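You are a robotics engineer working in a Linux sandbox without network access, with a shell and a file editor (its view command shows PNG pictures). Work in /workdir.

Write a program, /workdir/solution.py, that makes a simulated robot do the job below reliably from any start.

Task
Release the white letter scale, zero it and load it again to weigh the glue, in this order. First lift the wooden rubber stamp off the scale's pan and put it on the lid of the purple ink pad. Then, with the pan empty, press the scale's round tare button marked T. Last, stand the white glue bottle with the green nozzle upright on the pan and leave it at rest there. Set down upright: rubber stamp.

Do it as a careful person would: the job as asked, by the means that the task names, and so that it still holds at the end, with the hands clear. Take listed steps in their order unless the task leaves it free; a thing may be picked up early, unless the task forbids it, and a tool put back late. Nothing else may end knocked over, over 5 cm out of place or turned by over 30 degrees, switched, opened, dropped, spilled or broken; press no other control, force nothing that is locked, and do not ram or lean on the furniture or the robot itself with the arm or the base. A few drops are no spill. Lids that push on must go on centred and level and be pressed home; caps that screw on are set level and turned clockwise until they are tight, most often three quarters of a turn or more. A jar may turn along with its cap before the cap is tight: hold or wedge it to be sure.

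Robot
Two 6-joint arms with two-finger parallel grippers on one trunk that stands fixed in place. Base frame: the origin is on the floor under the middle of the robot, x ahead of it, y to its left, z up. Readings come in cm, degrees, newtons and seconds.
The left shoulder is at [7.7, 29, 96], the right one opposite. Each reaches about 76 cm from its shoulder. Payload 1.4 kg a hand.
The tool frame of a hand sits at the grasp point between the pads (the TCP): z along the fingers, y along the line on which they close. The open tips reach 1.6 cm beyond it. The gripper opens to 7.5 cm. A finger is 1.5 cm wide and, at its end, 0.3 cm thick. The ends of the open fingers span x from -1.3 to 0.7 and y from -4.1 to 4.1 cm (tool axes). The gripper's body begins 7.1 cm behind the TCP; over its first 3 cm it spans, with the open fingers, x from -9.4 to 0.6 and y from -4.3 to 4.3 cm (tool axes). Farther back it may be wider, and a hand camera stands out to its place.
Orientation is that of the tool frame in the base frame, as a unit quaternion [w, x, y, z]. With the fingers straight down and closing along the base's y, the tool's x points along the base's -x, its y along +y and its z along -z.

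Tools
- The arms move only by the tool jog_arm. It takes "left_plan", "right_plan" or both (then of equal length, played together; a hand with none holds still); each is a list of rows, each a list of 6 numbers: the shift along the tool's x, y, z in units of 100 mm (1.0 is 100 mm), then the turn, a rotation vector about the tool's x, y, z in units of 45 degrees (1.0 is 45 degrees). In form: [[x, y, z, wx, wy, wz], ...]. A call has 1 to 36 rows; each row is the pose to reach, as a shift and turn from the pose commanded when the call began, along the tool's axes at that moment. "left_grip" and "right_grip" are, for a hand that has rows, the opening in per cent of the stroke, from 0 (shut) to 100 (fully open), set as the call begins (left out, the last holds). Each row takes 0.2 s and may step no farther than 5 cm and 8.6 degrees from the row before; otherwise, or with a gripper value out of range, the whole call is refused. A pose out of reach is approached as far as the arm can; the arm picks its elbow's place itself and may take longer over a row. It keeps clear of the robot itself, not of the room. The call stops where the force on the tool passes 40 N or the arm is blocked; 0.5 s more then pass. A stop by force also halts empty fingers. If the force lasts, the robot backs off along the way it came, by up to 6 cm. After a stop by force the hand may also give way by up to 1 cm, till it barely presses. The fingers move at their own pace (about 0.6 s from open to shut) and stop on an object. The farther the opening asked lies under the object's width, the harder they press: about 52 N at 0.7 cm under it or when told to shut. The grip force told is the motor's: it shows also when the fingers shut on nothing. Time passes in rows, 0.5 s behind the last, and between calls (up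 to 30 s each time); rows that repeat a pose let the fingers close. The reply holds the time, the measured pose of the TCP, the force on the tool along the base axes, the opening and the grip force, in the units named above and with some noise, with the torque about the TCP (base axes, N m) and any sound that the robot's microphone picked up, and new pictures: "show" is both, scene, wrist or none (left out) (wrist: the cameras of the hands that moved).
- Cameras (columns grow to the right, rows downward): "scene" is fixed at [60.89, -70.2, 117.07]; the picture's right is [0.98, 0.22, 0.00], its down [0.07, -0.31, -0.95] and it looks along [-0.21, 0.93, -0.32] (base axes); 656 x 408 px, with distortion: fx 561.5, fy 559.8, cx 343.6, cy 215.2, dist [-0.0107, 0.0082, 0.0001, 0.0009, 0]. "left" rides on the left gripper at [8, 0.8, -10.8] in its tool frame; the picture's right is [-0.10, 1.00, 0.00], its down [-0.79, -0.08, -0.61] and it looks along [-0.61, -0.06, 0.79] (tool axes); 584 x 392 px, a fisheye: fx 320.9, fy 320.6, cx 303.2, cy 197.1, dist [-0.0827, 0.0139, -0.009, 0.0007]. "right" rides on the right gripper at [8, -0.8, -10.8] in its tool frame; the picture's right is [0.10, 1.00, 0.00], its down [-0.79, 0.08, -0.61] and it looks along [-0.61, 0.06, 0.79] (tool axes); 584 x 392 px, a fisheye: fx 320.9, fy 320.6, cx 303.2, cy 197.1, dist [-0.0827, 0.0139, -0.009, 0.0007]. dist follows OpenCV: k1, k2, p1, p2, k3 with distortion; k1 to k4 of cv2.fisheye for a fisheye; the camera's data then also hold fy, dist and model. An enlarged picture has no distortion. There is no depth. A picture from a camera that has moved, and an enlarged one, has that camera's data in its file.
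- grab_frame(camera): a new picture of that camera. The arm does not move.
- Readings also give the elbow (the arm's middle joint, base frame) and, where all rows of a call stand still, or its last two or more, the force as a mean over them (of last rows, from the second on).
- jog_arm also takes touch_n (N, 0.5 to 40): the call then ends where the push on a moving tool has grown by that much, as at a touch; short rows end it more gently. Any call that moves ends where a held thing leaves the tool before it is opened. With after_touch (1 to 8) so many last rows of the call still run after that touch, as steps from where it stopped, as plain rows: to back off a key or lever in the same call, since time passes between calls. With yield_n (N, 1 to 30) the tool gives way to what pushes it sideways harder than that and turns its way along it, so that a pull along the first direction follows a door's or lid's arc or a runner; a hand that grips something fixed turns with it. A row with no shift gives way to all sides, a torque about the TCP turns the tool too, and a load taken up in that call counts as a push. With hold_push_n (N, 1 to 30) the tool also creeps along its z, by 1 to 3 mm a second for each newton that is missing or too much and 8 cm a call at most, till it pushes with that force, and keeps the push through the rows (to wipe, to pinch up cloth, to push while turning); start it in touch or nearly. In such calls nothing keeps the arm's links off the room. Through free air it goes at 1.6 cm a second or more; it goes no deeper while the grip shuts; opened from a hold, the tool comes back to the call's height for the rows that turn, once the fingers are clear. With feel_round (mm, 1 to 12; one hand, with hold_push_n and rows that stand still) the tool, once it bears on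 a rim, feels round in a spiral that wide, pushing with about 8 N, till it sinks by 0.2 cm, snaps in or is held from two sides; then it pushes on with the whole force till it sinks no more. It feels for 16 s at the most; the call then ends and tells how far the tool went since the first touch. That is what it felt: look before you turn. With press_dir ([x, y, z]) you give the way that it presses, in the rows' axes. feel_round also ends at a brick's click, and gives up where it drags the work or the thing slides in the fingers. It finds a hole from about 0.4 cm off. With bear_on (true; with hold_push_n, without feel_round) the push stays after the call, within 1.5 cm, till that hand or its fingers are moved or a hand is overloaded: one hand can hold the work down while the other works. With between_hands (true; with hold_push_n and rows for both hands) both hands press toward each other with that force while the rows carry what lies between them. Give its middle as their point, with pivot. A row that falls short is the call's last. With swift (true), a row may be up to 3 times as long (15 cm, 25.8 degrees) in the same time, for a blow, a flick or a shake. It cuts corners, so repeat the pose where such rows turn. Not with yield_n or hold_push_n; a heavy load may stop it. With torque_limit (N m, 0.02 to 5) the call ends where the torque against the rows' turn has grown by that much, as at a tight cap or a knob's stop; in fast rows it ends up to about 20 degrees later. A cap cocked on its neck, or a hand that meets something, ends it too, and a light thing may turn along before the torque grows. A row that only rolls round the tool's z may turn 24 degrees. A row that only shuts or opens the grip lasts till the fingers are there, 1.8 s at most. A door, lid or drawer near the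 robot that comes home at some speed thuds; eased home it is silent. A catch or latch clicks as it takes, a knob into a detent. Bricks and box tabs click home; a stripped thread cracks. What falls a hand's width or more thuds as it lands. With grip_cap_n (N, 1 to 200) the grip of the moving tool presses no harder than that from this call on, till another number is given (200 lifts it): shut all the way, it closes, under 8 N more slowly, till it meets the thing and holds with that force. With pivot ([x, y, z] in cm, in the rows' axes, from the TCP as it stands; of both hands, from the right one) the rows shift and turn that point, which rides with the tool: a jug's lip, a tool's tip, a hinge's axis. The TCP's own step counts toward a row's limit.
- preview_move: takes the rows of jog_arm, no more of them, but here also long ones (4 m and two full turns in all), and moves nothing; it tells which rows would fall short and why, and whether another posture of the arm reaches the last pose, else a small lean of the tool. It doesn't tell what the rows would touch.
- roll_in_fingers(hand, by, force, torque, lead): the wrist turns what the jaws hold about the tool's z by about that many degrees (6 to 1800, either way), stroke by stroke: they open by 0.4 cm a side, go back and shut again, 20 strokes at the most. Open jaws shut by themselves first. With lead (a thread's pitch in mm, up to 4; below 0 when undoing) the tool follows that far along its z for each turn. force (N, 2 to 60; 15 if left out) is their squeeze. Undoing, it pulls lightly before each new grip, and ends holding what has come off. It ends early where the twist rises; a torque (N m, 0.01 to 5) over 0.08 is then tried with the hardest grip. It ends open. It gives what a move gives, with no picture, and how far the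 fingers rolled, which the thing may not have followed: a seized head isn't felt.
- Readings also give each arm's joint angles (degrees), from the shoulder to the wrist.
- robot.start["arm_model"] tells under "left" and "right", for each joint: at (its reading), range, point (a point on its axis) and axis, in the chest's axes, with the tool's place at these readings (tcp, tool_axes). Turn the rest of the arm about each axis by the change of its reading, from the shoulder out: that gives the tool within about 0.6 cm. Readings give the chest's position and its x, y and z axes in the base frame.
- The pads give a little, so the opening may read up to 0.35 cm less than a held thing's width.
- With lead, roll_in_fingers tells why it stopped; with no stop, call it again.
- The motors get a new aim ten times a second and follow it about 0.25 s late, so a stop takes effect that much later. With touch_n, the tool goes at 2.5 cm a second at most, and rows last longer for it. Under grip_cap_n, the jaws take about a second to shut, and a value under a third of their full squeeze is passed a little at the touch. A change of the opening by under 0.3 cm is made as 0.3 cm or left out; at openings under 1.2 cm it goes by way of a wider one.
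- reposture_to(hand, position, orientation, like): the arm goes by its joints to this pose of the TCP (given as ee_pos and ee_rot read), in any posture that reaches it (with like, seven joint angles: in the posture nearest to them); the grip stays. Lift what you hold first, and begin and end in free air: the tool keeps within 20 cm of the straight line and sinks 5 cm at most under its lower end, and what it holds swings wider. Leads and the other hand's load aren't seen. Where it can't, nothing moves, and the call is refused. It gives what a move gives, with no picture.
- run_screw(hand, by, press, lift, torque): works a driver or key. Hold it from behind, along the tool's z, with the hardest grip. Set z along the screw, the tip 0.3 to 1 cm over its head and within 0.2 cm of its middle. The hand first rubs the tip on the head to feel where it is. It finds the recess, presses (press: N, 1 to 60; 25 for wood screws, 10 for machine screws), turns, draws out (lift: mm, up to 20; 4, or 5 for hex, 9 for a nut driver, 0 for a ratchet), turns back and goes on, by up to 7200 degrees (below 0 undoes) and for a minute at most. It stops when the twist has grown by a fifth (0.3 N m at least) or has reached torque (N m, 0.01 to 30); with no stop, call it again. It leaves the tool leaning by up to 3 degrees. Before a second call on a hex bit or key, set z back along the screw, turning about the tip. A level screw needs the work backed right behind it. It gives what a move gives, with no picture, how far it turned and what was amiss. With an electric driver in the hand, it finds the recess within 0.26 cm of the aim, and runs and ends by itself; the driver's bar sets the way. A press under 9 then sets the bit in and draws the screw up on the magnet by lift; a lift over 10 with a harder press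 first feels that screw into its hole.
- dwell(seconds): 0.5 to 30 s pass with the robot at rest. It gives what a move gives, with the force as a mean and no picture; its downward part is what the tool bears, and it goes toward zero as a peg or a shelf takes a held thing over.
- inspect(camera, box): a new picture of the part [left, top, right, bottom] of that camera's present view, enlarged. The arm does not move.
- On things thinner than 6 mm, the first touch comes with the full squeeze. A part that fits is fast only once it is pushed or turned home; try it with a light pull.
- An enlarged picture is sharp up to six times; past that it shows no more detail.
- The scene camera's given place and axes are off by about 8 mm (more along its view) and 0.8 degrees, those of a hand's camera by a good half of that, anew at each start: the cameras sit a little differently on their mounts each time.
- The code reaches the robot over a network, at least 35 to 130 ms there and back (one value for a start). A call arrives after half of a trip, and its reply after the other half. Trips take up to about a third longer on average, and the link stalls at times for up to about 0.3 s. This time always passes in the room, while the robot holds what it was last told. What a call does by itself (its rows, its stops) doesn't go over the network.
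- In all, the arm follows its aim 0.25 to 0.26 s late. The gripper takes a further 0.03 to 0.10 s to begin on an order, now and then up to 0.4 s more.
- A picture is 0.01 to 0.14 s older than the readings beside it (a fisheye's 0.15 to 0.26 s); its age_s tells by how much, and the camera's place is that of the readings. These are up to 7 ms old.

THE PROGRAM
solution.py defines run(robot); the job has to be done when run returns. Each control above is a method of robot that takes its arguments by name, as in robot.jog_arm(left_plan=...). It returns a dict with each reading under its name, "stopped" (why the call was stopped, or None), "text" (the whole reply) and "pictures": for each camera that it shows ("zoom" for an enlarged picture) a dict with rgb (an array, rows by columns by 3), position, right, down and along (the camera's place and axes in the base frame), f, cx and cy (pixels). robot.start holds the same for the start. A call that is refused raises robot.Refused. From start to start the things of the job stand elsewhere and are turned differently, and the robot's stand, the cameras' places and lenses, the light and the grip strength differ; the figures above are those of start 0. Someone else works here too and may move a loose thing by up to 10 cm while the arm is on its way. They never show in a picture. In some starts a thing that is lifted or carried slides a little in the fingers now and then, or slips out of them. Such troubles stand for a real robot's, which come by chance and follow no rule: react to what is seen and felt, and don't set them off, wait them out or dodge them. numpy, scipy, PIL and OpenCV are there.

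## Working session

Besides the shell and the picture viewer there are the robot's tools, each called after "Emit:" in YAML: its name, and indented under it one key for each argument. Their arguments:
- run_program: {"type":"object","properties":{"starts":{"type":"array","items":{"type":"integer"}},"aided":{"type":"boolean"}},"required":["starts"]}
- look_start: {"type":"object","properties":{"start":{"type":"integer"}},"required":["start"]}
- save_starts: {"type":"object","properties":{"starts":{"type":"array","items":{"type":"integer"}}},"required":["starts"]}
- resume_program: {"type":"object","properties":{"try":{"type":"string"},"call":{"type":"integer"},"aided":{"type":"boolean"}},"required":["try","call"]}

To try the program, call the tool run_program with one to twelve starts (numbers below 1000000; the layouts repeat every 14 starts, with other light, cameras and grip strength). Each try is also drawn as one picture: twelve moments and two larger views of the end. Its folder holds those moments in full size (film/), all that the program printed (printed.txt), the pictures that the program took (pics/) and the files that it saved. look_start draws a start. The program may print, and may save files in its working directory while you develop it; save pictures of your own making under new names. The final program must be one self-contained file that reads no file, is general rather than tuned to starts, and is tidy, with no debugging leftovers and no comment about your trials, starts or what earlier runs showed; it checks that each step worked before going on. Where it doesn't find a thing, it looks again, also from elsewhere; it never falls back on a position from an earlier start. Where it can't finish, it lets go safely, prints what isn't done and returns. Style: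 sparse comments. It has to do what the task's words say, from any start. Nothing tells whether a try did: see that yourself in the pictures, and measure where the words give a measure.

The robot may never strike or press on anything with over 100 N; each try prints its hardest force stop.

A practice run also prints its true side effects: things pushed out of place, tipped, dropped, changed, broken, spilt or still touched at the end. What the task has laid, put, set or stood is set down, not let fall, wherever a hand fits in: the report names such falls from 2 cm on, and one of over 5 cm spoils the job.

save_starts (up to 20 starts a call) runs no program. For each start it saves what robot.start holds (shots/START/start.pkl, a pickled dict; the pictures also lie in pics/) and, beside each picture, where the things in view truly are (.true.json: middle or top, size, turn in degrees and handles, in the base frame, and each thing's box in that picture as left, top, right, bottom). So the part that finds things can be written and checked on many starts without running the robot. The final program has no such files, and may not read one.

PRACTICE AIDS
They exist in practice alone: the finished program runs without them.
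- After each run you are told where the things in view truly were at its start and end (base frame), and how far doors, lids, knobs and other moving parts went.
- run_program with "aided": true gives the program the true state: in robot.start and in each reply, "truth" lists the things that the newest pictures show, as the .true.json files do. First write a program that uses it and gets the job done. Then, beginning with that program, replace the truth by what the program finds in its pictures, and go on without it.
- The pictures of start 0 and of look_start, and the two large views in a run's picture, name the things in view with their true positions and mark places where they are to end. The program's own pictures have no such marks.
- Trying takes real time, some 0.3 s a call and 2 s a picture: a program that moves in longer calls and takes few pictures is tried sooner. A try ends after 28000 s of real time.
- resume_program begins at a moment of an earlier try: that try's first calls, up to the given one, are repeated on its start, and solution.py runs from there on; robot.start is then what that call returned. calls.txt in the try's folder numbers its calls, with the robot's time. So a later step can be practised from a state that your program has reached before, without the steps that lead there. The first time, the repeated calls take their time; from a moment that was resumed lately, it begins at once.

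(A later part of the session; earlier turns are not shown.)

Emit:
run_program:
  starts: [11000,11001,11002,11003,11004,11005,11006,11007,11008,11009,11010,11011]

```text
start 11000: the program ran to its end; ended at 148 s after 143 calls; force stops 0; side effects: none; picture: runs/034_start11000/film.png
truly, at the start (base frame, cm): rubber stamp middle [62.4, -3.0, 79.2], turned 34.0 degrees; ink pad middle [61.9, 21.8, 76.6], turned -48.0 degrees; letter scale tare button middle [53.0, -11.4, 77.9], slid to -0.0 (shut 0.0, open 0.2); glue bottle middle [69.8, 9.7, 84.2], turned -75.0 degrees; letter scale pan top [56.4, -0.1, 77.8], turned -45.0 degrees; left table drawer middle [33.0, 28.8, 66.4], slid to 0.0 (shut 0.0, open 31.0); letter scale middle [55.2, -1.4, 76.9], turned -45.0 degrees; ink pad lid middle [62.1, 21.9, 77.4], turned to -0.0 degrees (shut 0.0, open 125.0); glue nozzle middle [69.8, 9.7, 93.5], turned to 0.0 degrees (shut 0.0, open 180.0); letter middle [39.6, 53.7, 76.0], its own corners [[28.8, 49.1, 76.0], [36.9, 42.3, 76.0], [50.4, 58.4, 76.0], [42.3, 65.2, 76.0]], 100% lying open
truly, at the end (base frame, cm): rubber stamp middle [62.1, 21.7, 78.9], turned 50.0 degrees; ink pad middle [61.9, 21.8, 76.6], turned -48.0 degrees; letter scale tare button middle [53.0, -11.4, 77.9], slid to -0.0 (shut 0.0, open 0.2); glue bottle middle [57.6, -0.8, 86.0], turned -73.0 degrees; letter scale pan top [56.4, -0.1, 77.8], turned -45.0 degrees; letter middle [39.6, 53.7, 76.0], its own corners [[28.8, 49.1, 76.0], [36.9, 42.3, 76.0], [50.4, 58.4, 76.0], [42.3, 65.2, 76.0]], 100% lying open; left table drawer middle [33.0, 28.8, 66.4], slid to 0.0 (shut 0.0, open 31.0); ink pad lid middle [62.1, 21.9, 77.4], turned to -0.0 degrees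 (shut 0.0, open 125.0); glue nozzle middle [57.6, -0.8, 95.3], turned to 0.0 degrees (shut 0.0, open 180.0); long wide paper wedge middle [66.0, 34.4, 76.0], its own corners [[60.7, 33.5, 76.1], [60.8, 31.6, 76.0], [71.3, 36.2, 76.1], [60.7, 33.5, 76.1]], 100% lying open; long thin paper wedge middle [65.6, 33.0, 76.0], its own corners [[60.9, 31.5, 76.0], [61.5, 30.2, 76.0], [70.2, 35.0, 76.0], [69.8, 35.2, 76.0]], 100% lying open; chrysanthemum spray middle [59.4, 41.8, 78.2], turned -45.0 degrees; paper strip middle [65.0, 39.0, 76.0], its own corners [[62.5, 38.8, 76.0], [67.3, 37.8, 76.0], [67.7, 39.5, 76.0], [62.8, 40.1, 76.0]], 100% lying open
truly, parts that move: letter scale tare button slides from 0 (shut) to 2 (open) mm: -0 at the start, -0 to 2 on the way, -0 at the end; left table drawer slides from 0 (shut) to 310 (open) mm: 0 at the start, 0 to 0 on the way, 0 at the end; ink pad lid turns from 0 (shut) to 125 (open) degrees: -0 at the start, -0 to -0 on the way, -0 at the end; glue nozzle turns from 0 (shut) to 180 (open) degrees: 0 at the start, 0 to 0 on the way, 0 at the end; right table drawer slides from 0 (shut) to 310 (open) mm: 0 at the start, 0 to 0 on the way, 0 at the end
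Setback: the stamp has moved.
Done.

start 11001: the program ran to its end; ended at 122 s after 122 calls; force stops 0; side effects: none; picture: runs/034_start11001/film.png
truly, at the start (base frame, cm): rubber stamp middle [47.4, 5.4, 79.2], turned 126.0 degrees; ink pad middle [56.5, 21.0, 76.6], turned -42.0 degrees; letter scale tare button middle [45.9, -11.4, 77.9], slid to -0.0 (shut 0.0, open 0.2); glue bottle middle [63.6, 10.7, 84.2], turned 30.0 degrees; letter scale pan top [49.4, -0.1, 77.8], turned -45.0 degrees; letter scale middle [48.1, -1.4, 76.9], turned -45.0 degrees; ink pad lid middle [56.6, 21.1, 77.4], turned to -0.0 degrees (shut 0.0, open 125.0); left table drawer middle [25.9, 28.8, 66.4], slid to 0.0 (shut 0.0, open 31.0); glue nozzle middle [63.6, 10.7, 93.5], turned to 0.0 degrees (shut 0.0, open 180.0); long thin paper wedge middle [58.5, 33.0, 76.0], its own corners [[53.8, 31.5, 76.0], [54.4, 30.2, 76.0], [63.2, 35.0, 76.0], [62.7, 35.2, 76.0]], 100% lying open; long wide paper wedge middle [58.9, 34.4, 76.0], its own corners [[53.6, 33.5, 76.1], [53.7, 31.6, 76.0], [64.2, 36.2, 76.1], [53.6, 33.5, 76.1]], 100% lying open; paper strip middle [58.0, 39.0, 76.0], its own corners [[55.4, 38.8, 76.0], [60.2, 37.8, 76.0], [60.6, 39.5, 76.0], [55.7, 40.1, 76.0]], 100% lying open; paper strip middle [59.9, 36.5, 76.0], its own corners [[57.8, 34.4, 76.0], [57.8, 34.4, 76.0], [61.5, 38.1, 76.0], [59.9, 37.4, 76.0]], 100% lying open; letter middle [32.5, 53.7, 76.0], its own corners [[21.8, 49.1, 76.0], [29.8, 42.3, 76.0], [43.3, 58.4, 76.0], [35.3, 65.2, 76.0]], 100% lying open; chrysanthemum spray middle [52.4, 41.8, 78.2], turned -45.0 degrees; short paper wedge middle [62.7, 39.4, 76.0], its own corners [[60.5, 39.0, 76.0], [60.4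, 37.4, 76.1], [65.0, 40.6, 76.1], [60.5, 39.0, 76.0]], 100% lying open
truly, at the end (base frame, cm): rubber stamp middle [57.0, 20.9, 78.9], turned 138.0 degrees; ink pad middle [56.5, 21.0, 76.6], turned -42.0 degrees; letter scale tare button middle [45.9, -11.4, 77.9], slid to -0.0 (shut 0.0, open 0.2); glue bottle middle [49.9, 0.6, 86.0], turned 32.0 degrees; letter scale pan top [49.4, -0.1, 77.8], turned -45.0 degrees; letter middle [32.5, 53.7, 76.0], its own corners [[21.8, 49.1, 76.0], [29.8, 42.3, 76.0], [43.3, 58.4, 76.0], [35.3, 65.2, 76.0]], 100% lying open; left table drawer middle [25.9, 28.8, 66.4], slid to 0.0 (shut 0.0, open 31.0); long wide paper wedge middle [58.9, 34.4, 76.0], its own corners [[53.6, 33.5, 76.1], [53.7, 31.6, 76.0], [64.2, 36.2, 76.1], [53.6, 33.5, 76.1]], 100% lying open; ink pad lid middle [56.6, 21.1, 77.4], turned to -0.0 degrees (shut 0.0, open 125.0); long thin paper wedge middle [58.5, 33.0, 76.0], its own corners [[53.8, 31.5, 76.0], [54.4, 30.2, 76.0], [63.2, 35.0, 76.0], [62.7, 35.2, 76.0]], 100% lying open; glue nozzle middle [49.9, 0.6, 95.3], turned to 0.0 degrees (shut 0.0, open 180.0); chrysanthemum spray middle [52.4, 41.8, 78.2], turned -45.0 degrees; paper strip middle [58.0, 39.0, 76.0], its own corners [[55.4, 38.8, 76.0], [60.2, 37.8, 76.0], [60.6, 39.5, 76.0], [55.7, 40.1, 76.0]], 100% lying open; paper scrap middle [59.1, 36.9, 76.0], its own corners [[58.4, 36.7, 76.0], [58.4, 35.4, 76.0], [59.9, 37.7, 76.0], [59.9, 37.8, 76.0]], 100% lying open; paper strip middle [59.9, 36.5, 76.0], its own corners [[57.8, 34.4, 76.0], [57.8, 34.4, 76.0], [61.5, 38.1, 76.0], [59.9, 37.4, 76.0]], 100% lying open; paper scrap middle [60.7, 35.6, 76.0], its own corners [[60.0, 35.4, 76.0], [60.0, 35.4, 76.0], [61.2, 35.4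, 76.0], [60.4, 36.2, 76.0]], 100% lying open
truly, parts that move: letter scale tare button slides from 0 (shut) to 2 (open) mm: -0 at the start, -0 to 2 on the way, -0 at the end; ink pad lid turns from 0 (shut) to 125 (open) degrees: -0 at the start, -0 to -0 on the way, -0 at the end; left table drawer slides from 0 (shut) to 310 (open) mm: 0 at the start, 0 to 0 on the way, 0 at the end; glue nozzle turns from 0 (shut) to 180 (open) degrees: 0 at the start, 0 to 0 on the way, 0 at the end; right table drawer slides from 0 (shut) to 310 (open) mm: 0 at the start, 0 to 0 on the way, 0 at the end
Done.

start 11002: the program ran to its end; ended at 148 s after 140 calls; force stops 0; side effects: none; picture: runs/034_start11002/film.png
truly, at the start (base frame, cm): rubber stamp middle [59.1, -4.1, 79.2], turned -132.0 degrees; ink pad middle [60.8, 15.9, 76.6], turned -46.0 degrees; letter scale tare button middle [49.4, -14.9, 77.9], slid to -0.0 (shut 0.0, open 0.2); glue bottle middle [67.9, 2.9, 84.2], turned 39.0 degrees; letter scale pan top [52.9, -3.7, 77.8], turned -45.0 degrees; letter scale middle [51.6, -4.9, 76.9], turned -45.0 degrees; left table drawer middle [29.5, 25.2, 66.4], slid to 0.0 (shut 0.0, open 31.0); ink pad lid middle [60.9, 16.0, 77.4], turned to -0.0 degrees (shut 0.0, open 125.0); glue nozzle middle [67.9, 2.9, 93.5], turned to 0.0 degrees (shut 0.0, open 180.0); long thin paper wedge middle [62.0, 29.5, 76.0], its own corners [[57.3, 28.0, 76.0], [57.9, 26.7, 76.0], [66.7, 31.5, 76.0], [66.3, 31.7, 76.0]], 100% lying open; long wide paper wedge middle [62.5, 30.9, 76.0], its own corners [[57.1, 30.0, 76.1], [57.2, 28.1, 76.0], [67.7, 32.6, 76.1], [57.1, 30.0, 76.1]], 100% lying open; letter middle [36.0, 50.2, 76.0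], its own corners [[25.3, 45.5, 76.0], [33.3, 38.8, 76.0], [46.8, 54.9, 76.0], [38.8, 61.6, 76.0]], 100% lying open; paper scrap middle [62.7, 33.4, 76.0], its own corners [[61.9, 33.1, 76.0], [62.0, 31.9, 76.0], [63.4, 34.1, 76.0], [63.4, 34.2, 76.0]], 100% lying open; paper strip middle [61.5, 35.5, 76.0], its own corners [[58.9, 35.3, 76.0], [63.7, 34.3, 76.0], [64.1, 36.0, 76.0], [59.2, 36.5, 76.0]], 100% lying open; paper strip middle [63.4, 32.9, 76.0], its own corners [[61.4, 30.9, 76.0], [61.4, 30.9, 76.0], [65.1, 34.6, 76.0], [63.4, 33.9, 76.0]], 100% lying open
truly, at the end (base frame, cm): rubber stamp middle [61.2, 15.8, 78.9], turned -134.0 degrees; ink pad middle [60.8, 15.9, 76.6], turned -46.0 degrees; letter scale tare button middle [49.4, -14.9, 77.9], slid to -0.0 (shut 0.0, open 0.2); glue bottle middle [53.6, -3.3, 86.0], turned 40.0 degrees; letter scale pan top [52.9, -3.7, 77.8], turned -45.0 degrees; letter middle [36.0, 50.2, 76.0], its own corners [[25.3, 45.5, 76.0], [33.3, 38.8, 76.0], [46.8, 54.9, 76.0], [38.8, 61.6, 76.0]], 100% lying open; left table drawer middle [29.5, 25.2, 66.4], slid to 0.0 (shut 0.0, open 31.0); glue nozzle middle [53.6, -3.3, 95.3], turned to 0.0 degrees (shut 0.0, open 180.0); chrysanthemum spray middle [55.9, 38.3, 78.2], turned -45.0 degrees; long wide paper wedge middle [62.5, 30.9, 76.0], its own corners [[57.1, 30.0, 76.1], [57.2, 28.1, 76.0], [67.7, 32.6, 76.1], [57.1, 30.0, 76.1]], 100% lying open; long thin paper wedge middle [62.0, 29.5, 76.0], its own corners [[57.3, 28.0, 76.0], [57.9, 26.7, 76.0], [66.7, 31.5, 76.0], [66.3, 31.7, 76.0]], 100% lying open; paper strip middle [61.5, 35.5, 76.0], its own corners [[58.9, 35.3, 76.0], [63.7, 34.3, 76.0], [64.1, 36.0, 76.0], [59.2, 36.5, 76.0]], 100% lying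 open; letter scale middle [51.6, -4.9, 76.9], turned -45.0 degrees; paper scrap middle [62.7, 33.4, 76.0], its own corners [[61.9, 33.1, 76.0], [62.0, 31.9, 76.0], [63.4, 34.1, 76.0], [63.4, 34.2, 76.0]], 100% lying open; paper strip middle [63.4, 32.9, 76.0], its own corners [[61.4, 30.9, 76.0], [61.4, 30.9, 76.0], [65.1, 34.6, 76.0], [63.4, 33.9, 76.0]], 100% lying open; ink pad lid middle [60.9, 16.0, 77.4], turned to -0.0 degrees (shut 0.0, open 125.0)
truly, parts that move: letter scale tare button slides from 0 (shut) to 2 (open) mm: -0 at the start, -0 to 2 on the way, -0 at the end; left table drawer slides from 0 (shut) to 310 (open) mm: 0 at the start, 0 to 0 on the way, 0 at the end; ink pad lid turns from 0 (shut) to 125 (open) degrees: -0 at the start, -0 to -0 on the way, -0 at the end; glue nozzle turns from 0 (shut) to 180 (open) degrees: 0 at the start, 0 to 0 on the way, 0 at the end; right table drawer slides from 0 (shut) to 310 (open) mm: 0 at the start, 0 to 0 on the way, 0 at the end
Setback: the stamp has moved.
Done.

start 11003: the program ran to its end; ended at 185 s after 179 calls; force stops 0; side effects: none; picture: runs/034_start11003/film.png
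truly, at the start (base frame, cm): rubber stamp middle [60.0, 6.8, 79.2], turned -19.0 degrees; ink pad middle [62.9, 17.9, 76.6], turned -77.0 degrees; letter scale tare button middle [49.4, -7.8, 77.9], slid to -0.0 (shut 0.0, open 0.2); glue bottle middle [71.9, 5.2, 84.2], turned -55.0 degrees; letter scale pan top [52.9, 3.4, 77.8], turned -45.0 degrees; letter scale middle [51.6, 2.1, 76.9], turned -45.0 degrees; left table drawer middle [29.5, 32.3, 66.4], slid to 0.0 (shut 0.0, open 31.0); glue nozzle middle [71.9, 5.2, 93.5], turned to 0.0 degrees (shut 0.0, open 180.0)
truly, at the end (base frame, cm): rubber stamp middle [63.4, 17.8, 78.9], turned -13.0 degrees; ink pad middle [62.9, 17.9, 76.6], turned -77.0 degrees; letter scale tare button middle [49.4, -7.8, 77.9], slid to -0.0 (shut 0.0, open 0.2); glue bottle middle [53.6, 3.0, 86.0], turned -49.0 degrees; letter scale pan top [52.9, 3.4, 77.8], turned -45.0 degrees; left table drawer middle [29.5, 32.3, 66.4], slid to 0.0 (shut 0.0, open 31.0); letter middle [36.1, 57.3, 76.0], its own corners [[25.3, 52.6, 76.0], [33.3, 45.9, 76.0], [46.8, 61.9, 76.0], [38.8, 68.7, 76.0]], 100% lying open; glue nozzle middle [53.6, 3.0, 95.3], turned to 0.0 degrees (shut 0.0, open 180.0); long wide paper wedge middle [62.5, 37.9, 76.0], its own corners [[57.1, 37.0, 76.1], [57.2, 35.1, 76.0], [67.8, 39.7, 76.1], [57.1, 37.0, 76.1]], 100% lying open; long thin paper wedge middle [62.1, 36.5, 76.0], its own corners [[57.3, 35.0, 76.0], [57.9, 33.8, 76.0], [66.7, 38.5, 76.0], [66.3, 38.7, 76.0]], 100% lying open; paper strip middle [61.5, 42.6, 76.0], its own corners [[58.9, 42.3, 76.0], [63.7, 41.4, 76.0], [64.1, 43.0, 76.0], [59.2, 43.6, 76.0]], 100% lying open; paper scrap middle [62.7, 40.4, 76.0], its own corners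 [[61.9, 40.2, 76.0], [62.0, 39.0, 76.0], [63.4, 41.2, 76.0], [63.4, 41.3, 76.0]], 100% lying open; chrysanthemum spray middle [55.9, 45.4, 78.2], turned -45.0 degrees; paper strip middle [63.4, 40.0, 76.0], its own corners [[61.4, 38.0, 76.0], [61.4, 38.0, 76.0], [65.1, 41.6, 76.0], [63.4, 40.9, 76.0]], 100% lying open; paper scrap middle [64.3, 39.1, 76.0], its own corners [[63.6, 38.9, 76.0], [63.6, 38.9, 76.0], [64.8, 38.9, 76.0], [64.0, 39.7, 76.0]], 100% lying open; ink pad lid middle [63.0, 17.9, 77.4], turned to -0.0 degrees (shut 0.0, open 125.0)
truly, parts that move: letter scale tare button slides from 0 (shut) to 2 (open) mm: -0 at the start, -0 to 2 on the way, -0 at the end; left table drawer slides from 0 (shut) to 310 (open) mm: 0 at the start, 0 to 0 on the way, 0 at the end; glue nozzle turns from 0 (shut) to 180 (open) degrees: 0 at the start, 0 to 0.1 on the way, 0 at the end; ink pad lid turns from 0 (shut) to 125 (open) degrees: -0 at the start, -0 to -0 on the way, -0 at the end; right table drawer slides from 0 (shut) to 310 (open) mm: 0 at the start, 0 to 0 on the way, 0 at the end
Setback: the bottle has slipped.
Setback: the bottle has slipped.
Done.

start 11004: the program ran to its end; ended at 163 s after 155 calls; force stops 0; side effects: none; picture: runs/034_start11004/film.png
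truly, at the start (base frame, cm): rubber stamp middle [57.0, -1.3, 79.2], turned 25.0 degrees; ink pad middle [61.6, 14.1, 76.6], turned -47.0 degrees; letter scale tare button middle [45.9, -11.4, 77.9], slid to -0.0 (shut 0.0, open 0.2); glue bottle middle [68.1, -2.4, 84.2], turned 27.0 degrees; letter scale pan top [49.4, -0.1, 77.8], turned -45.0 degrees; letter scale middle [48.1, -1.4, 76.9], turned -45.0 degrees; left table drawer middle [25.9, 28.8, 66.4], slid to 0.0 (shut 0.0, open 31.0); glue nozzle middle [68.1, -2.4, 93.5], turned to 0.0 degrees (shut 0.0, open 180.0); ink pad lid middle [61.7, 14.2, 77.4], turned to -0.0 degrees (shut 0.0, open 125.0); long thin paper wedge middle [58.5, 33.0, 76.0], its own corners [[53.8, 31.5, 76.0], [54.4, 30.3, 76.0], [63.1, 35.0, 76.0], [62.7, 35.2, 76.0]], 100% lying open; long wide paper wedge middle [58.9, 34.4, 76.0], its own corners [[53.6, 33.5, 76.1], [53.7, 31.6, 76.0], [64.2, 36.2, 76.1], [53.6, 33.5, 76.1]], 100% lying open; paper strip middle [59.9, 36.5, 76.0], its own corners [[57.8, 34.5, 76.0], [57.8, 34.5, 76.0], [61.5, 38.1, 76.0], [59.9, 37.4, 76.0]], 100% lying open; paper strip middle [58.0, 39.1, 76.0], its own corners [[55.4, 38.8, 76.0], [60.2, 37.9, 76.0], [60.6, 39.5, 76.0], [55.7, 40.1, 76.0]], 100% lying open
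truly, at the end (base frame, cm): rubber stamp middle [62.0, 14.4, 78.9], turned 44.0 degrees; ink pad middle [61.6, 14.1, 76.6], turned -47.0 degrees; letter scale tare button middle [45.9, -11.4, 77.9], slid to -0.0 (shut 0.0, open 0.2); glue bottle middle [50.0, 0.0, 86.0], turned 28.0 degrees; letter scale pan top [49.4, -0.1, 77.8], turned -45.0 degrees; letter middle [32.5, 53.8, 76.0], its own corners [[21.7, 49.1, 76.0], [29.8, 42.3, 76.0], [43.3, 58.4, 76.0], [35.2, 65.2, 76.0]], 100% lying open; left table drawer middle [25.9, 28.8, 66.4], slid to 0.0 (shut 0.0, open 31.0); long wide paper wedge middle [58.9, 34.4, 76.0], its own corners [[53.6, 33.5, 76.1], [53.7, 31.6, 76.0], [64.2, 36.2, 76.1], [53.6, 33.5, 76.1]], 100% lying open; long thin paper wedge middle [58.5, 33.0, 76.0], its own corners [[53.8, 31.5, 76.0], [54.4, 30.3, 76.0], [63.1, 35.0, 76.0], [62.7, 35.2, 76.0]], 100% lying open; glue nozzle middle [50.0, 0.0, 95.3], turned to 0.1 degrees (shut 0.0, open 180.0); chrysanthemum spray middle [52.3, 41.9, 78.2], turned -45.0 degrees; paper strip middle [58.0, 39.1, 76.0], its own corners [[55.4, 38.8, 76.0], [60.2, 37.9, 76.0], [60.6, 39.5, 76.0], [55.7, 40.1, 76.0]], 100% lying open; paper strip middle [59.9, 36.5, 76.0], its own corners [[57.8, 34.5, 76.0], [57.8, 34.5, 76.0], [61.5, 38.1, 76.0], [59.9, 37.4, 76.0]], 100% lying open; paper scrap middle [60.7, 35.6, 76.0], its own corners [[60.0, 35.4, 76.0], [60.0, 35.4, 76.0], [61.2, 35.4, 76.0], [60.4, 36.2, 76.0]], 100% lying open; chrysanthemum spray middle [55.8, 41.3, 78.0], turned -45.0 degrees; short paper wedge middle [62.7, 39.4, 76.0], its own corners [[60.5, 39.1, 76.0], [60.4, 37.4, 76.1], [65.0, 40.6, 76.1], [60.5, 39.1, 76.0]], 100% lying open
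truly, parts that move: letter scale tare button slides from 0 (shut) to 2 (open) mm: -0 at the start, -0 to 2 on the way, -0 at the end; left table drawer slides from 0 (shut) to 310 (open) mm: 0 at the start, 0 to 0 on the way, 0 at the end; glue nozzle turns from 0 (shut) to 180 (open) degrees: 0 at the start, 0 to 0.1 on the way, 0.1 at the end; ink pad lid turns from 0 (shut) to 125 (open) degrees: -0 at the start, -0 to -0 on the way, -0 at the end; right table drawer slides from 0 (shut) to 310 (open) mm: 0 at the start, 0 to 0 on the way, 0 at the end
Setback: the bottle has slipped.
Done.

start 11005: the program ran to its end; ended at 129 s after 126 calls; force stops 0; side effects: none; picture: runs/034_start11005/film.png
truly, at the start (base frame, cm): rubber stamp middle [53.5, 12.3, 79.2], turned 50.0 degrees; ink pad middle [57.4, 22.5, 76.6], turned -36.0 degrees; letter scale tare button middle [49.4, -7.8, 77.9], slid to -0.0 (shut 0.0, open 0.2); glue bottle middle [72.1, -0.3, 84.2], turned 105.0 degrees; letter scale pan top [52.9, 3.4, 77.8], turned -45.0 degrees; ink pad lid middle [57.5, 22.6, 77.4], turned to -0.0 degrees (shut 0.0, open 125.0); letter scale middle [51.6, 2.1, 76.9], turned -45.0 degrees; left table drawer middle [29.4, 32.3, 66.4], slid to 0.0 (shut 0.0, open 31.0); long thin paper wedge middle [62.0, 36.5, 76.0], its own corners [[57.3, 35.1, 76.0], [57.9, 33.8, 76.0], [66.7, 38.5, 76.0], [66.3, 38.8, 76.0]], 100% lying open; long wide paper wedge middle [62.5, 37.9, 76.0], its own corners [[57.1, 37.1, 76.1], [57.2, 35.2, 76.0], [67.7, 39.7, 76.1], [57.1, 37.1, 76.1]], 100% lying open; paper scrap middle [62.7, 40.4, 76.0], its own corners [[61.9, 40.2, 76.0], [62.0, 39.0, 76.0], [63.4, 41.2, 76.0], [63.4, 41.3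, 76.0]], 100% lying open; paper strip middle [63.4, 40.0, 76.0], its own corners [[61.4, 38.0, 76.0], [61.4, 38.0, 76.0], [65.1, 41.6, 76.0], [63.4, 40.9, 76.0]], 100% lying open; paper strip middle [61.5, 42.6, 76.0], its own corners [[58.9, 42.4, 76.0], [63.7, 41.4, 76.0], [64.1, 43.1, 76.0], [59.2, 43.6, 76.0]], 100% lying open; paper scrap middle [64.2, 39.1, 76.0], its own corners [[63.5, 39.0, 76.0], [63.5, 39.0, 76.0], [64.8, 39.0, 76.0], [63.9, 39.7, 76.0]], 100% lying open; letter middle [36.0, 57.3, 76.0], its own corners [[25.3, 52.6, 76.0], [33.3, 45.9, 76.0], [46.8, 62.0, 76.0], [38.8, 68.7, 76.0]], 100% lying open; glue nozzle middle [72.1, -0.3, 93.5], turned to 0.0 degrees (shut 0.0, open 180.0)
truly, at the end (base frame, cm): rubber stamp middle [57.9, 22.5, 78.9], turned 52.0 degrees; ink pad middle [57.4, 22.5, 76.6], turned -36.0 degrees; letter scale tare button middle [49.4, -7.8, 77.9], slid to -0.0 (shut 0.0, open 0.2); glue bottle middle [53.7, 3.6, 86.0], turned 99.0 degrees; letter scale pan top [52.9, 3.4, 77.8], turned -45.0 degrees; left table drawer middle [29.4, 32.3, 66.4], slid to 0.0 (shut 0.0, open 31.0); letter middle [36.0, 57.3, 76.0], its own corners [[25.3, 52.6, 76.0], [33.3, 45.9, 76.0], [46.8, 62.0, 76.0], [38.8, 68.7, 76.0]], 100% lying open; glue nozzle middle [53.7, 3.6, 95.3], turned to 0.0 degrees (shut 0.0, open 180.0); ink pad lid middle [57.5, 22.6, 77.4], turned to -0.0 degrees (shut 0.0, open 125.0); long wide paper wedge middle [62.5, 37.9, 76.0], its own corners [[57.1, 37.1, 76.1], [57.2, 35.2, 76.0], [67.7, 39.7, 76.1], [57.1, 37.1, 76.1]], 100% lying open; long thin paper wedge middle [62.0, 36.5, 76.0], its own corners [[57.3, 35.1, 76.0], [57.9, 33.8, 76.0], [66.7, 38.5, 76.0], [66.3, 38.8, 76.0]], 100% lying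 open; paper strip middle [61.5, 42.6, 76.0], its own corners [[58.9, 42.4, 76.0], [63.7, 41.4, 76.0], [64.1, 43.1, 76.0], [59.2, 43.6, 76.0]], 100% lying open; paper scrap middle [62.7, 40.4, 76.0], its own corners [[61.9, 40.2, 76.0], [62.0, 39.0, 76.0], [63.4, 41.2, 76.0], [63.4, 41.3, 76.0]], 100% lying open
truly, parts that move: letter scale tare button slides from 0 (shut) to 2 (open) mm: -0 at the start, -0 to 2 on the way, -0 at the end; ink pad lid turns from 0 (shut) to 125 (open) degrees: -0 at the start, -0 to -0 on the way, -0 at the end; left table drawer slides from 0 (shut) to 310 (open) mm: 0 at the start, 0 to 0 on the way, 0 at the end; glue nozzle turns from 0 (shut) to 180 (open) degrees: 0 at the start, 0 to 0 on the way, 0 at the end; right table drawer slides from 0 (shut) to 310 (open) mm: 0 at the start, 0 to 0 on the way, 0 at the end
Done.

start 11006: the program ran to its end; ended at 175 s after 158 calls; force stops 0; side effects: none; picture: runs/034_start11006/film.png
truly, at the start (base frame, cm): rubber stamp middle [58.5, 1.9, 79.2], turned 134.0 degrees; ink pad middle [59.0, 16.4, 76.6], turned -61.0 degrees; letter scale tare button middle [49.4, -14.9, 77.9], slid to -0.0 (shut 0.0, open 0.2); glue bottle middle [70.7, -4.6, 84.2], turned 69.0 degrees; letter scale pan top [52.9, -3.7, 77.8], turned -45.0 degrees; letter scale middle [51.6, -4.9, 76.9], turned -45.0 degrees; left table drawer middle [29.5, 25.2, 66.4], slid to 0.0 (shut 0.0, open 31.0); ink pad lid middle [59.2, 16.4, 77.4], turned to -0.0 degrees (shut 0.0, open 125.0)
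truly, at the end (base frame, cm): rubber stamp middle [59.2, 16.4, 78.9], turned 136.0 degrees; ink pad middle [59.0, 16.4, 76.6], turned -61.0 degrees; letter scale tare button middle [49.4, -14.9, 77.9], slid to -0.0 (shut 0.0, open 0.2); glue bottle middle [53.9, -4.2, 86.0], turned 65.0 degrees; letter scale pan top [52.9, -3.7, 77.8], turned -45.0 degrees; letter middle [36.0, 50.2, 76.0], its own corners [[25.3, 45.5, 76.0], [33.3, 38.8, 76.0], [46.8, 54.9, 76.0], [38.8, 61.6, 76.0]], 100% lying open; left table drawer middle [29.5, 25.2, 66.4], slid to 0.0 (shut 0.0, open 31.0); glue nozzle middle [53.9, -4.2, 95.3], turned to 0.1 degrees (shut 0.0, open 180.0); chrysanthemum spray middle [55.9, 38.3, 78.2], turned -45.0 degrees; long wide paper wedge middle [62.5, 30.9, 76.0], its own corners [[57.1, 30.0, 76.1], [57.2, 28.1, 76.0], [67.7, 32.6, 76.1], [57.1, 30.0, 76.1]], 100% lying open; long thin paper wedge middle [62.0, 29.5, 76.0], its own corners [[57.3, 28.0, 76.0], [57.9, 26.7, 76.0], [66.7, 31.5, 76.0], [66.3, 31.7, 76.0]], 100% lying open; ink pad lid middle [59.2, 16.4, 77.4], turned to -0.0 degrees (shut 0.0, open 125.0); paper strip middle [61.5, 35.5, 76.0], its own corners [[58.9, 35.3, 76.0], [63.7, 34.3, 76.0], [64.1, 36.0, 76.0], [59.2, 36.5, 76.0]], 100% lying open; paper scrap middle [62.7, 33.4, 76.0], its own corners [[61.9, 33.1, 76.0], [62.0, 31.9, 76.0], [63.4, 34.1, 76.0], [63.4, 34.2, 76.0]], 100% lying open; letter scale middle [51.6, -4.9, 76.9], turned -45.0 degrees
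truly, parts that move: letter scale tare button slides from 0 (shut) to 2 (open) mm: -0 at the start, -0 to 2 on the way, -0 at the end; left table drawer slides from 0 (shut) to 310 (open) mm: 0 at the start, 0 to 0 on the way, 0 at the end; ink pad lid turns from 0 (shut) to 125 (open) degrees: -0 at the start, -0 to -0 on the way, -0 at the end; glue nozzle turns from 0 (shut) to 180 (open) degrees: 0 at the start, 0 to 0.1 on the way, 0.1 at the end; right table drawer slides from 0 (shut) to 310 (open) mm: 0 at the start, 0 to 0 on the way, 0 at the end
Setback: the bottle has slipped.
Done.

start 11007: the program ran to its end; ended at 126 s after 129 calls; force stops 0; side effects: none; picture: runs/034_start11007/film.png
truly, at the start (base frame, cm): rubber stamp middle [53.0, -4.6, 79.2], turned 133.0 degrees; ink pad middle [41.6, 22.9, 76.6], turned -39.0 degrees; letter scale tare button middle [45.9, -11.4, 77.9], slid to -0.0 (shut 0.0, open 0.2); glue bottle middle [62.6, 5.9, 84.2], turned 153.0 degrees; letter scale pan top [49.4, -0.1, 77.8], turned -45.0 degrees; ink pad lid middle [41.7, 23.0, 77.4], turned to -0.0 degrees (shut 0.0, open 125.0); letter scale middle [48.1, -1.4, 76.9], turned -45.0 degrees; glue nozzle middle [62.7, 5.9, 93.5], turned to 0.0 degrees (shut 0.0, open 180.0); left table drawer middle [25.9, 28.8, 66.4], slid to 0.0 (shut 0.0, open 31.0); long thin paper wedge middle [58.5, 33.0, 76.0], its own corners [[53.8, 31.5, 76.0], [54.4, 30.2, 76.0], [63.2, 35.0, 76.0], [62.7, 35.2, 76.0]], 100% lying open; long wide paper wedge middle [58.9, 34.4, 76.0], its own corners [[53.6, 33.5, 76.1], [53.7, 31.6, 76.0], [64.2, 36.2, 76.1], [53.6, 33.5, 76.1]], 100% lying open; paper strip middle [59.9, 36.5, 76.0], its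 own corners [[57.8, 34.4, 76.0], [57.8, 34.4, 76.0], [61.5, 38.1, 76.0], [59.9, 37.4, 76.0]], 100% lying open; paper strip middle [58.0, 39.0, 76.0], its own corners [[55.4, 38.8, 76.0], [60.2, 37.8, 76.0], [60.6, 39.5, 76.0], [55.7, 40.1, 76.0]], 100% lying open; letter middle [32.5, 53.7, 76.0], its own corners [[21.8, 49.1, 76.0], [29.8, 42.3, 76.0], [43.3, 58.4, 76.0], [35.3, 65.2, 76.0]], 100% lying open
truly, at the end (base frame, cm): rubber stamp middle [42.3, 22.8, 78.9], turned 140.0 degrees; ink pad middle [41.6, 22.9, 76.6], turned -39.0 degrees; letter scale tare button middle [45.9, -11.4, 77.9], slid to -0.0 (shut 0.0, open 0.2); glue bottle middle [50.3, 0.5, 86.0], turned 157.0 degrees; letter scale pan top [49.4, -0.1, 77.8], turned -45.0 degrees; ink pad lid middle [41.7, 23.0, 77.4], turned to -0.0 degrees (shut 0.0, open 125.0); letter middle [32.5, 53.7, 76.0], its own corners [[21.8, 49.1, 76.0], [29.8, 42.3, 76.0], [43.3, 58.4, 76.0], [35.3, 65.2, 76.0]], 100% lying open; left table drawer middle [25.9, 28.8, 66.4], slid to 0.0 (shut 0.0, open 31.0); glue nozzle middle [50.3, 0.5, 95.3], turned to 0.0 degrees (shut 0.0, open 180.0); long wide paper wedge middle [58.9, 34.4, 76.0], its own corners [[53.6, 33.5, 76.1], [53.7, 31.6, 76.0], [64.2, 36.2, 76.1], [53.6, 33.5, 76.1]], 100% lying open; long thin paper wedge middle [58.5, 33.0, 76.0], its own corners [[53.8, 31.5, 76.0], [54.4, 30.2, 76.0], [63.2, 35.0, 76.0], [62.7, 35.2, 76.0]], 100% lying open; chrysanthemum spray middle [52.4, 41.8, 78.2], turned -45.0 degrees; paper strip middle [58.0, 39.0, 76.0], its own corners [[55.4, 38.8, 76.0], [60.2, 37.8, 76.0], [60.6, 39.5, 76.0], [55.7, 40.1, 76.0]], 100% lying open; paper strip middle [59.9, 36.5, 76.0], its own corners [[57.8, 34.4, 76.0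], [57.8, 34.4, 76.0], [61.5, 38.1, 76.0], [59.9, 37.4, 76.0]], 100% lying open; chrysanthemum spray middle [55.8, 41.3, 78.0], turned -45.0 degrees; short paper wedge middle [62.7, 39.4, 76.0], its own corners [[60.5, 39.0, 76.0], [60.4, 37.4, 76.1], [65.0, 40.6, 76.1], [60.5, 39.0, 76.0]], 100% lying open
truly, parts that move: letter scale tare button slides from 0 (shut) to 2 (open) mm: -0 at the start, -0 to 2 on the way, -0 at the end; ink pad lid turns from 0 (shut) to 125 (open) degrees: -0 at the start, -0 to -0 on the way, -0 at the end; glue nozzle turns from 0 (shut) to 180 (open) degrees: 0 at the start, 0 to 0 on the way, 0 at the end; left table drawer slides from 0 (shut) to 310 (open) mm: 0 at the start, 0 to 0 on the way, 0 at the end; right table drawer slides from 0 (shut) to 310 (open) mm: 0 at the start, 0 to 0 on the way, 0 at the end
Done.

start 11008: the program ran to its end; ended at 136 s after 131 calls; force stops 0; side effects: none; picture: runs/034_start11008/film.png
truly, at the start (base frame, cm): rubber stamp middle [60.0, -6.4, 79.2], turned 95.0 degrees; ink pad middle [59.4, 11.5, 76.6], turned -38.0 degrees; letter scale tare button middle [53.0, -18.4, 77.9], slid to -0.0 (shut 0.0, open 0.2); glue bottle middle [70.0, 3.7, 84.2], turned 135.0 degrees; letter scale pan top [56.4, -7.2, 77.8], turned -45.0 degrees; letter scale middle [55.2, -8.5, 76.9], turned -45.0 degrees; left table drawer middle [33.0, 21.7, 66.4], slid to 0.0 (shut 0.0, open 31.0); ink pad lid middle [59.5, 11.6, 77.4], turned to -0.0 degrees (shut 0.0, open 125.0); glue nozzle middle [70.0, 3.7, 93.5], turned to 0.0 degrees (shut 0.0, open 180.0)
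truly, at the end (base frame, cm): rubber stamp middle [60.1, 11.3, 78.9], turned 84.0 degrees; ink pad middle [59.4, 11.5, 76.6], turned -38.0 degrees; letter scale tare button middle [53.0, -18.4, 77.9], slid to -0.0 (shut 0.0, open 0.2); glue bottle middle [57.3, -7.5, 86.0], turned 137.0 degrees; letter scale pan top [56.4, -7.2, 77.8], turned -45.0 degrees; letter middle [39.6, 46.7, 76.0], its own corners [[28.8, 42.0, 76.0], [36.9, 35.3, 76.0], [50.3, 51.4, 76.0], [42.3, 58.1, 76.0]], 100% lying open; left table drawer middle [33.0, 21.7, 66.4], slid to 0.0 (shut 0.0, open 31.0); glue nozzle middle [57.3, -7.5, 95.3], turned to 0.0 degrees (shut 0.0, open 180.0); chrysanthemum spray middle [59.4, 34.8, 78.2], turned -45.0 degrees; letter scale middle [55.2, -8.5, 76.9], turned -45.0 degrees; ink pad lid middle [59.5, 11.6, 77.4], turned to -0.0 degrees (shut 0.0, open 125.0); long wide paper wedge middle [66.0, 27.3, 76.0], its own corners [[60.7, 26.5, 76.1], [60.7, 24.6, 76.0], [71.3, 29.1, 76.1], [60.7, 26.5, 76.1]], 100% lying open
truly, parts that move: letter scale tare button slides from 0 (shut) to 2 (open) mm: -0 at the start, -0 to 2 on the way, -0 at the end; left table drawer slides from 0 (shut) to 310 (open) mm: 0 at the start, 0 to 0 on the way, 0 at the end; ink pad lid turns from 0 (shut) to 125 (open) degrees: -0 at the start, -0 to -0 on the way, -0 at the end; glue nozzle turns from 0 (shut) to 180 (open) degrees: 0 at the start, 0 to 0 on the way, 0 at the end; right table drawer slides from 0 (shut) to 310 (open) mm: 0 at the start, 0 to 0 on the way, 0 at the end
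Done.

start 11009: the program ran to its end; ended at 153 s after 147 calls; force stops 0; side effects: none; picture: runs/034_start11009/film.png
truly, at the start (base frame, cm): rubber stamp middle [53.2, -1.0, 79.2], turned 8.0 degrees; ink pad middle [48.0, 19.5, 76.6], turned 44.0 degrees; letter scale tare button middle [45.9, -11.4, 77.9], slid to -0.0 (shut 0.0, open 0.2); glue bottle middle [62.3, 14.9, 84.2], turned 35.0 degrees; letter scale pan top [49.4, -0.1, 77.8], turned -45.0 degrees; ink pad lid middle [47.9, 19.6, 77.4], turned to -0.0 degrees (shut 0.0, open 125.0); letter scale middle [48.1, -1.4, 76.9], turned -45.0 degrees; glue nozzle middle [62.3, 14.9, 93.5], turned to 0.0 degrees (shut 0.0, open 180.0); left table drawer middle [25.9, 28.8, 66.4], slid to 0.0 (shut 0.0, open 31.0); long thin paper wedge middle [58.5, 33.0, 76.0], its own corners [[53.8, 31.5, 76.0], [54.4, 30.3, 76.0], [63.1, 35.0, 76.0], [62.7, 35.2, 76.0]], 100% lying open; long wide paper wedge middle [58.9, 34.4, 76.0], its own corners [[53.6, 33.5, 76.1], [53.7, 31.6, 76.0], [64.2, 36.2, 76.1], [53.6, 33.5, 76.1]], 100% lying open; paper scrap middle [59.1, 36.9, 76.0], its own corners [[58.4, 36.7, 76.0], [58.4, 35.4, 76.0], [59.9, 37.7, 76.0], [59.9, 37.8, 76.0]], 100% lying open; paper strip middle [58.0, 39.1, 76.0], its own corners [[55.4, 38.8, 76.0], [60.2, 37.9, 76.0], [60.6, 39.5, 76.0], [55.7, 40.1, 76.0]], 100% lying open; paper strip middle [59.9, 36.5, 76.0], its own corners [[57.8, 34.5, 76.0], [57.8, 34.5, 76.0], [61.5, 38.1, 76.0], [59.9, 37.4, 76.0]], 100% lying open; letter middle [32.5, 53.8, 76.0], its own corners [[21.7, 49.1, 76.0], [29.8, 42.3, 76.0], [43.3, 58.4, 76.0], [35.2, 65.2, 76.0]], 100% lying open; chrysanthemum spray middle [52.3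, 41.9, 78.2], turned -45.0 degrees
truly, at the end (base frame, cm): rubber stamp middle [48.6, 19.6, 78.9], turned 15.0 degrees; ink pad middle [48.0, 19.5, 76.6], turned 44.0 degrees; letter scale tare button middle [45.9, -11.4, 77.9], slid to -0.0 (shut 0.0, open 0.2); glue bottle middle [49.9, 0.1, 86.0], turned 29.0 degrees; letter scale pan top [49.4, -0.1, 77.8], turned -45.0 degrees; letter middle [32.5, 53.8, 76.0], its own corners [[21.7, 49.1, 76.0], [29.8, 42.3, 76.0], [43.3, 58.4, 76.0], [35.2, 65.2, 76.0]], 100% lying open; ink pad lid middle [47.9, 19.6, 77.4], turned to -0.0 degrees (shut 0.0, open 125.0); left table drawer middle [25.9, 28.8, 66.4], slid to 0.0 (shut 0.0, open 31.0); glue nozzle middle [49.9, 0.1, 95.3], turned to 0.0 degrees (shut 0.0, open 180.0); long wide paper wedge middle [58.9, 34.4, 76.0], its own corners [[53.6, 33.5, 76.1], [53.7, 31.6, 76.0], [64.2, 36.2, 76.1], [53.6, 33.5, 76.1]], 100% lying open; long thin paper wedge middle [58.5, 33.0, 76.0], its own corners [[53.8, 31.5, 76.0], [54.4, 30.3, 76.0], [63.1, 35.0, 76.0], [62.7, 35.2, 76.0]], 100% lying open; chrysanthemum spray middle [52.3, 41.9, 78.2], turned -45.0 degrees; paper strip middle [58.0, 39.1, 76.0], its own corners [[55.4, 38.8, 76.0], [60.2, 37.9, 76.0], [60.6, 39.5, 76.0], [55.7, 40.1, 76.0]], 100% lying open; paper scrap middle [59.1, 36.9, 76.0], its own corners [[58.4, 36.7, 76.0], [58.4, 35.4, 76.0], [59.9, 37.7, 76.0], [59.9, 37.8, 76.0]], 100% lying open; paper strip middle [59.9, 36.5, 76.0], its own corners [[57.8, 34.5, 76.0], [57.8, 34.5, 76.0], [61.5, 38.1, 76.0], [59.9, 37.4, 76.0]], 100% lying open; chrysanthemum spray middle [55.8, 41.3, 78.0], turned -45.0 degrees
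truly, parts that move: letter scale tare button slides from 0 (shut) to 2 (open) mm: -0 at the start, -0 to 2 on the way, -0 at the end; ink pad lid turns from 0 (shut) to 125 (open) degrees: -0 at the start, -0 to -0 on the way, -0 at the end; glue nozzle turns from 0 (shut) to 180 (open) degrees: 0 at the start, 0 to 0 on the way, 0 at the end; left table drawer slides from 0 (shut) to 310 (open) mm: 0 at the start, 0 to 0 on the way, 0 at the end; right table drawer slides from 0 (shut) to 310 (open) mm: 0 at the start, 0 to 0 on the way, 0 at the end
Setback: the place for the stamp is out of reach.
Done.

start 11010: the program ran to its end; ended at 193 s after 181 calls; force stops 0; side effects: none; picture: runs/034_start11010/film.png
truly, at the start (base frame, cm): rubber stamp middle [61.4, -2.1, 79.2], turned 114.0 degrees; ink pad middle [60.6, 15.1, 76.6], turned 121.0 degrees; letter scale tare button middle [49.4, -14.9, 77.9], slid to -0.0 (shut 0.0, open 0.2); glue bottle middle [67.0, 3.9, 84.2], turned -153.0 degrees; letter scale pan top [52.9, -3.7, 77.8], turned -45.0 degrees; letter scale middle [51.6, -4.9, 76.9], turned -45.0 degrees; left table drawer middle [29.5, 25.2, 66.4], slid to 0.0 (shut 0.0, open 31.0); ink pad lid middle [60.5, 15.0, 77.4], turned to -0.0 degrees (shut 0.0, open 125.0); glue nozzle middle [67.0, 3.9, 93.5], turned to 0.0 degrees (shut 0.0, open 180.0); long thin paper wedge middle [62.0, 29.5, 76.0], its own corners [[57.3, 28.0, 76.0], [57.9, 26.7, 76.0], [66.7, 31.5, 76.0], [66.3, 31.7, 76.0]], 100% lying open; long wide paper wedge middle [62.5, 30.9, 76.0], its own corners [[57.1, 30.0, 76.1], [57.2, 28.1, 76.0], [67.7, 32.6, 76.1], [57.1, 30.0, 76.1]], 100% lying open; paper strip middle [63.4, 32.9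, 76.0], its own corners [[61.4, 30.9, 76.0], [61.4, 30.9, 76.0], [65.1, 34.6, 76.0], [63.4, 33.9, 76.0]], 100% lying open; paper strip middle [61.5, 35.5, 76.0], its own corners [[58.9, 35.3, 76.0], [63.7, 34.3, 76.0], [64.1, 36.0, 76.0], [59.2, 36.5, 76.0]], 100% lying open
truly, at the end (base frame, cm): rubber stamp middle [60.9, 15.1, 78.9], turned 114.0 degrees; ink pad middle [60.6, 15.1, 76.6], turned 121.0 degrees; letter scale tare button middle [49.4, -14.9, 77.9], slid to -0.0 (shut 0.0, open 0.2); glue bottle middle [53.3, -3.5, 86.0], turned -154.0 degrees; letter scale pan top [52.9, -3.7, 77.8], turned -45.0 degrees; letter middle [36.0, 50.2, 76.0], its own corners [[25.3, 45.5, 76.0], [33.3, 38.8, 76.0], [46.8, 54.9, 76.0], [38.8, 61.6, 76.0]], 100% lying open; left table drawer middle [29.5, 25.2, 66.4], slid to 0.0 (shut 0.0, open 31.0); glue nozzle middle [53.3, -3.5, 95.3], turned to 0.0 degrees (shut 0.0, open 180.0); chrysanthemum spray middle [55.9, 38.3, 78.2], turned -45.0 degrees; long wide paper wedge middle [62.5, 30.9, 76.0], its own corners [[57.1, 30.0, 76.1], [57.2, 28.1, 76.0], [67.7, 32.6, 76.1], [57.1, 30.0, 76.1]], 100% lying open; long thin paper wedge middle [62.0, 29.5, 76.0], its own corners [[57.3, 28.0, 76.0], [57.9, 26.7, 76.0], [66.7, 31.5, 76.0], [66.3, 31.7, 76.0]], 100% lying open; paper strip middle [61.5, 35.5, 76.0], its own corners [[58.9, 35.3, 76.0], [63.7, 34.3, 76.0], [64.1, 36.0, 76.0], [59.2, 36.5, 76.0]], 100% lying open; letter scale middle [51.6, -4.9, 76.9], turned -45.0 degrees; paper scrap middle [62.7, 33.4, 76.0], its own corners [[61.9, 33.1, 76.0], [62.0, 31.9, 76.0], [63.4, 34.1, 76.0], [63.4, 34.2, 76.0]], 100% lying open; paper strip middle [63.4, 32.9, 76.0], its own corners [[61.4, 30.9, 76.0],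 [61.4, 30.9, 76.0], [65.1, 34.6, 76.0], [63.4, 33.9, 76.0]], 100% lying open; ink pad lid middle [60.4, 15.0, 77.4], turned to -0.0 degrees (shut 0.0, open 125.0)
truly, parts that move: letter scale tare button slides from 0 (shut) to 2 (open) mm: -0 at the start, -0 to 2 on the way, -0 at the end; left table drawer slides from 0 (shut) to 310 (open) mm: 0 at the start, 0 to 0 on the way, 0 at the end; ink pad lid turns from 0 (shut) to 125 (open) degrees: -0 at the start, -0 to -0 on the way, -0 at the end; glue nozzle turns from 0 (shut) to 180 (open) degrees: 0 at the start, 0 to 0 on the way, 0 at the end; right table drawer slides from 0 (shut) to 310 (open) mm: 0 at the start, 0 to 0 on the way, 0 at the end
Setback: the bottle has slipped.
Setback: the bottle has slipped.
Done.

start 11011: the program ran to its end; ended at 135 s after 130 calls; force stops 0; side effects: none; picture: runs/034_start11011/film.png
truly, at the start (base frame, cm): rubber stamp middle [57.8, 6.6, 79.2], turned -141.0 degrees; ink pad middle [55.2, 22.7, 76.6], turned 128.0 degrees; letter scale tare button middle [49.4, -7.8, 77.9], slid to -0.0 (shut 0.0, open 0.2); glue bottle middle [67.9, 12.8, 84.2], turned 161.0 degrees; letter scale pan top [52.9, 3.4, 77.8], turned -45.0 degrees; ink pad lid middle [55.1, 22.6, 77.4], turned to -0.0 degrees (shut 0.0, open 125.0); left table drawer middle [29.4, 32.3, 66.4], slid to 0.0 (shut 0.0, open 31.0); letter scale middle [51.6, 2.1, 76.9], turned -45.0 degrees; glue nozzle middle [67.9, 12.8, 93.5], turned to 0.0 degrees (shut 0.0, open 180.0); long thin paper wedge middle [62.0, 36.5, 76.0], its own corners [[57.3, 35.1, 76.0], [57.9, 33.8, 76.0], [66.7, 38.5, 76.0], [66.3, 38.8, 76.0]], 100% lying open; long wide paper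 wedge middle [62.5, 37.9, 76.0], its own corners [[57.1, 37.1, 76.1], [57.2, 35.2, 76.0], [67.7, 39.7, 76.1], [57.1, 37.1, 76.1]], 100% lying open; letter middle [36.0, 57.3, 76.0], its own corners [[25.3, 52.6, 76.0], [33.3, 45.9, 76.0], [46.8, 62.0, 76.0], [38.8, 68.7, 76.0]], 100% lying open; paper strip middle [61.5, 42.6, 76.0], its own corners [[58.9, 42.4, 76.0], [63.7, 41.4, 76.0], [64.1, 43.1, 76.0], [59.2, 43.6, 76.0]], 100% lying open; paper strip middle [63.4, 40.0, 76.0], its own corners [[61.4, 38.0, 76.0], [61.4, 38.0, 76.0], [65.1, 41.6, 76.0], [63.4, 40.9, 76.0]], 100% lying open; chrysanthemum spray middle [55.9, 45.4, 78.2], turned -45.0 degrees; short paper wedge middle [66.2, 43.0, 76.0], its own corners [[64.0, 42.6, 76.0], [63.9, 41.0, 76.1], [68.5, 44.1, 76.1], [64.0, 42.6, 76.0]], 100% lying open
truly, at the end (base frame, cm): rubber stamp middle [55.7, 22.8, 78.9], turned -129.0 degrees; ink pad middle [55.2, 22.7, 76.6], turned 128.0 degrees; letter scale tare button middle [49.4, -7.8, 77.9], slid to -0.0 (shut 0.0, open 0.2); glue bottle middle [53.6, 3.1, 86.0], turned 164.0 degrees; letter scale pan top [52.9, 3.4, 77.8], turned -45.0 degrees; left table drawer middle [29.4, 32.3, 66.4], slid to 0.0 (shut 0.0, open 31.0); letter middle [36.0, 57.3, 76.0], its own corners [[25.3, 52.6, 76.0], [33.3, 45.9, 76.0], [46.8, 62.0, 76.0], [38.8, 68.7, 76.0]], 100% lying open; ink pad lid middle [55.1, 22.6, 77.4], turned to -0.0 degrees (shut 0.0, open 125.0); glue nozzle middle [53.6, 3.1, 95.3], turned to 0.0 degrees (shut 0.0, open 180.0); long wide paper wedge middle [62.5, 37.9, 76.0], its own corners [[57.1, 37.1, 76.1], [57.2, 35.2, 76.0], [67.7, 39.7, 76.1], [57.1, 37.1, 76.1]], 100% lying open; long thin paper wedge middle [62.0, 36.5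, 76.0], its own corners [[57.3, 35.1, 76.0], [57.9, 33.8, 76.0], [66.7, 38.5, 76.0], [66.3, 38.8, 76.0]], 100% lying open; paper strip middle [61.5, 42.6, 76.0], its own corners [[58.9, 42.4, 76.0], [63.7, 41.4, 76.0], [64.1, 43.1, 76.0], [59.2, 43.6, 76.0]], 100% lying open; chrysanthemum spray middle [55.9, 45.4, 78.2], turned -45.0 degrees; paper strip middle [63.4, 40.0, 76.0], its own corners [[61.4, 38.0, 76.0], [61.4, 38.0, 76.0], [65.1, 41.6, 76.0], [63.4, 40.9, 76.0]], 100% lying open
truly, parts that move: letter scale tare button slides from 0 (shut) to 2 (open) mm: -0 at the start, -0 to 2 on the way, -0 at the end; ink pad lid turns from 0 (shut) to 125 (open) degrees: -0 at the start, -0 to -0 on the way, -0 at the end; left table drawer slides from 0 (shut) to 310 (open) mm: 0 at the start, 0 to 0 on the way, 0 at the end; glue nozzle turns from 0 (shut) to 180 (open) degrees: 0 at the start, 0 to 0 on the way, 0 at the end; right table drawer slides from 0 (shut) to 310 (open) mm: 0 at the start, 0 to 0 on the way, 0 at the end
Done.
```

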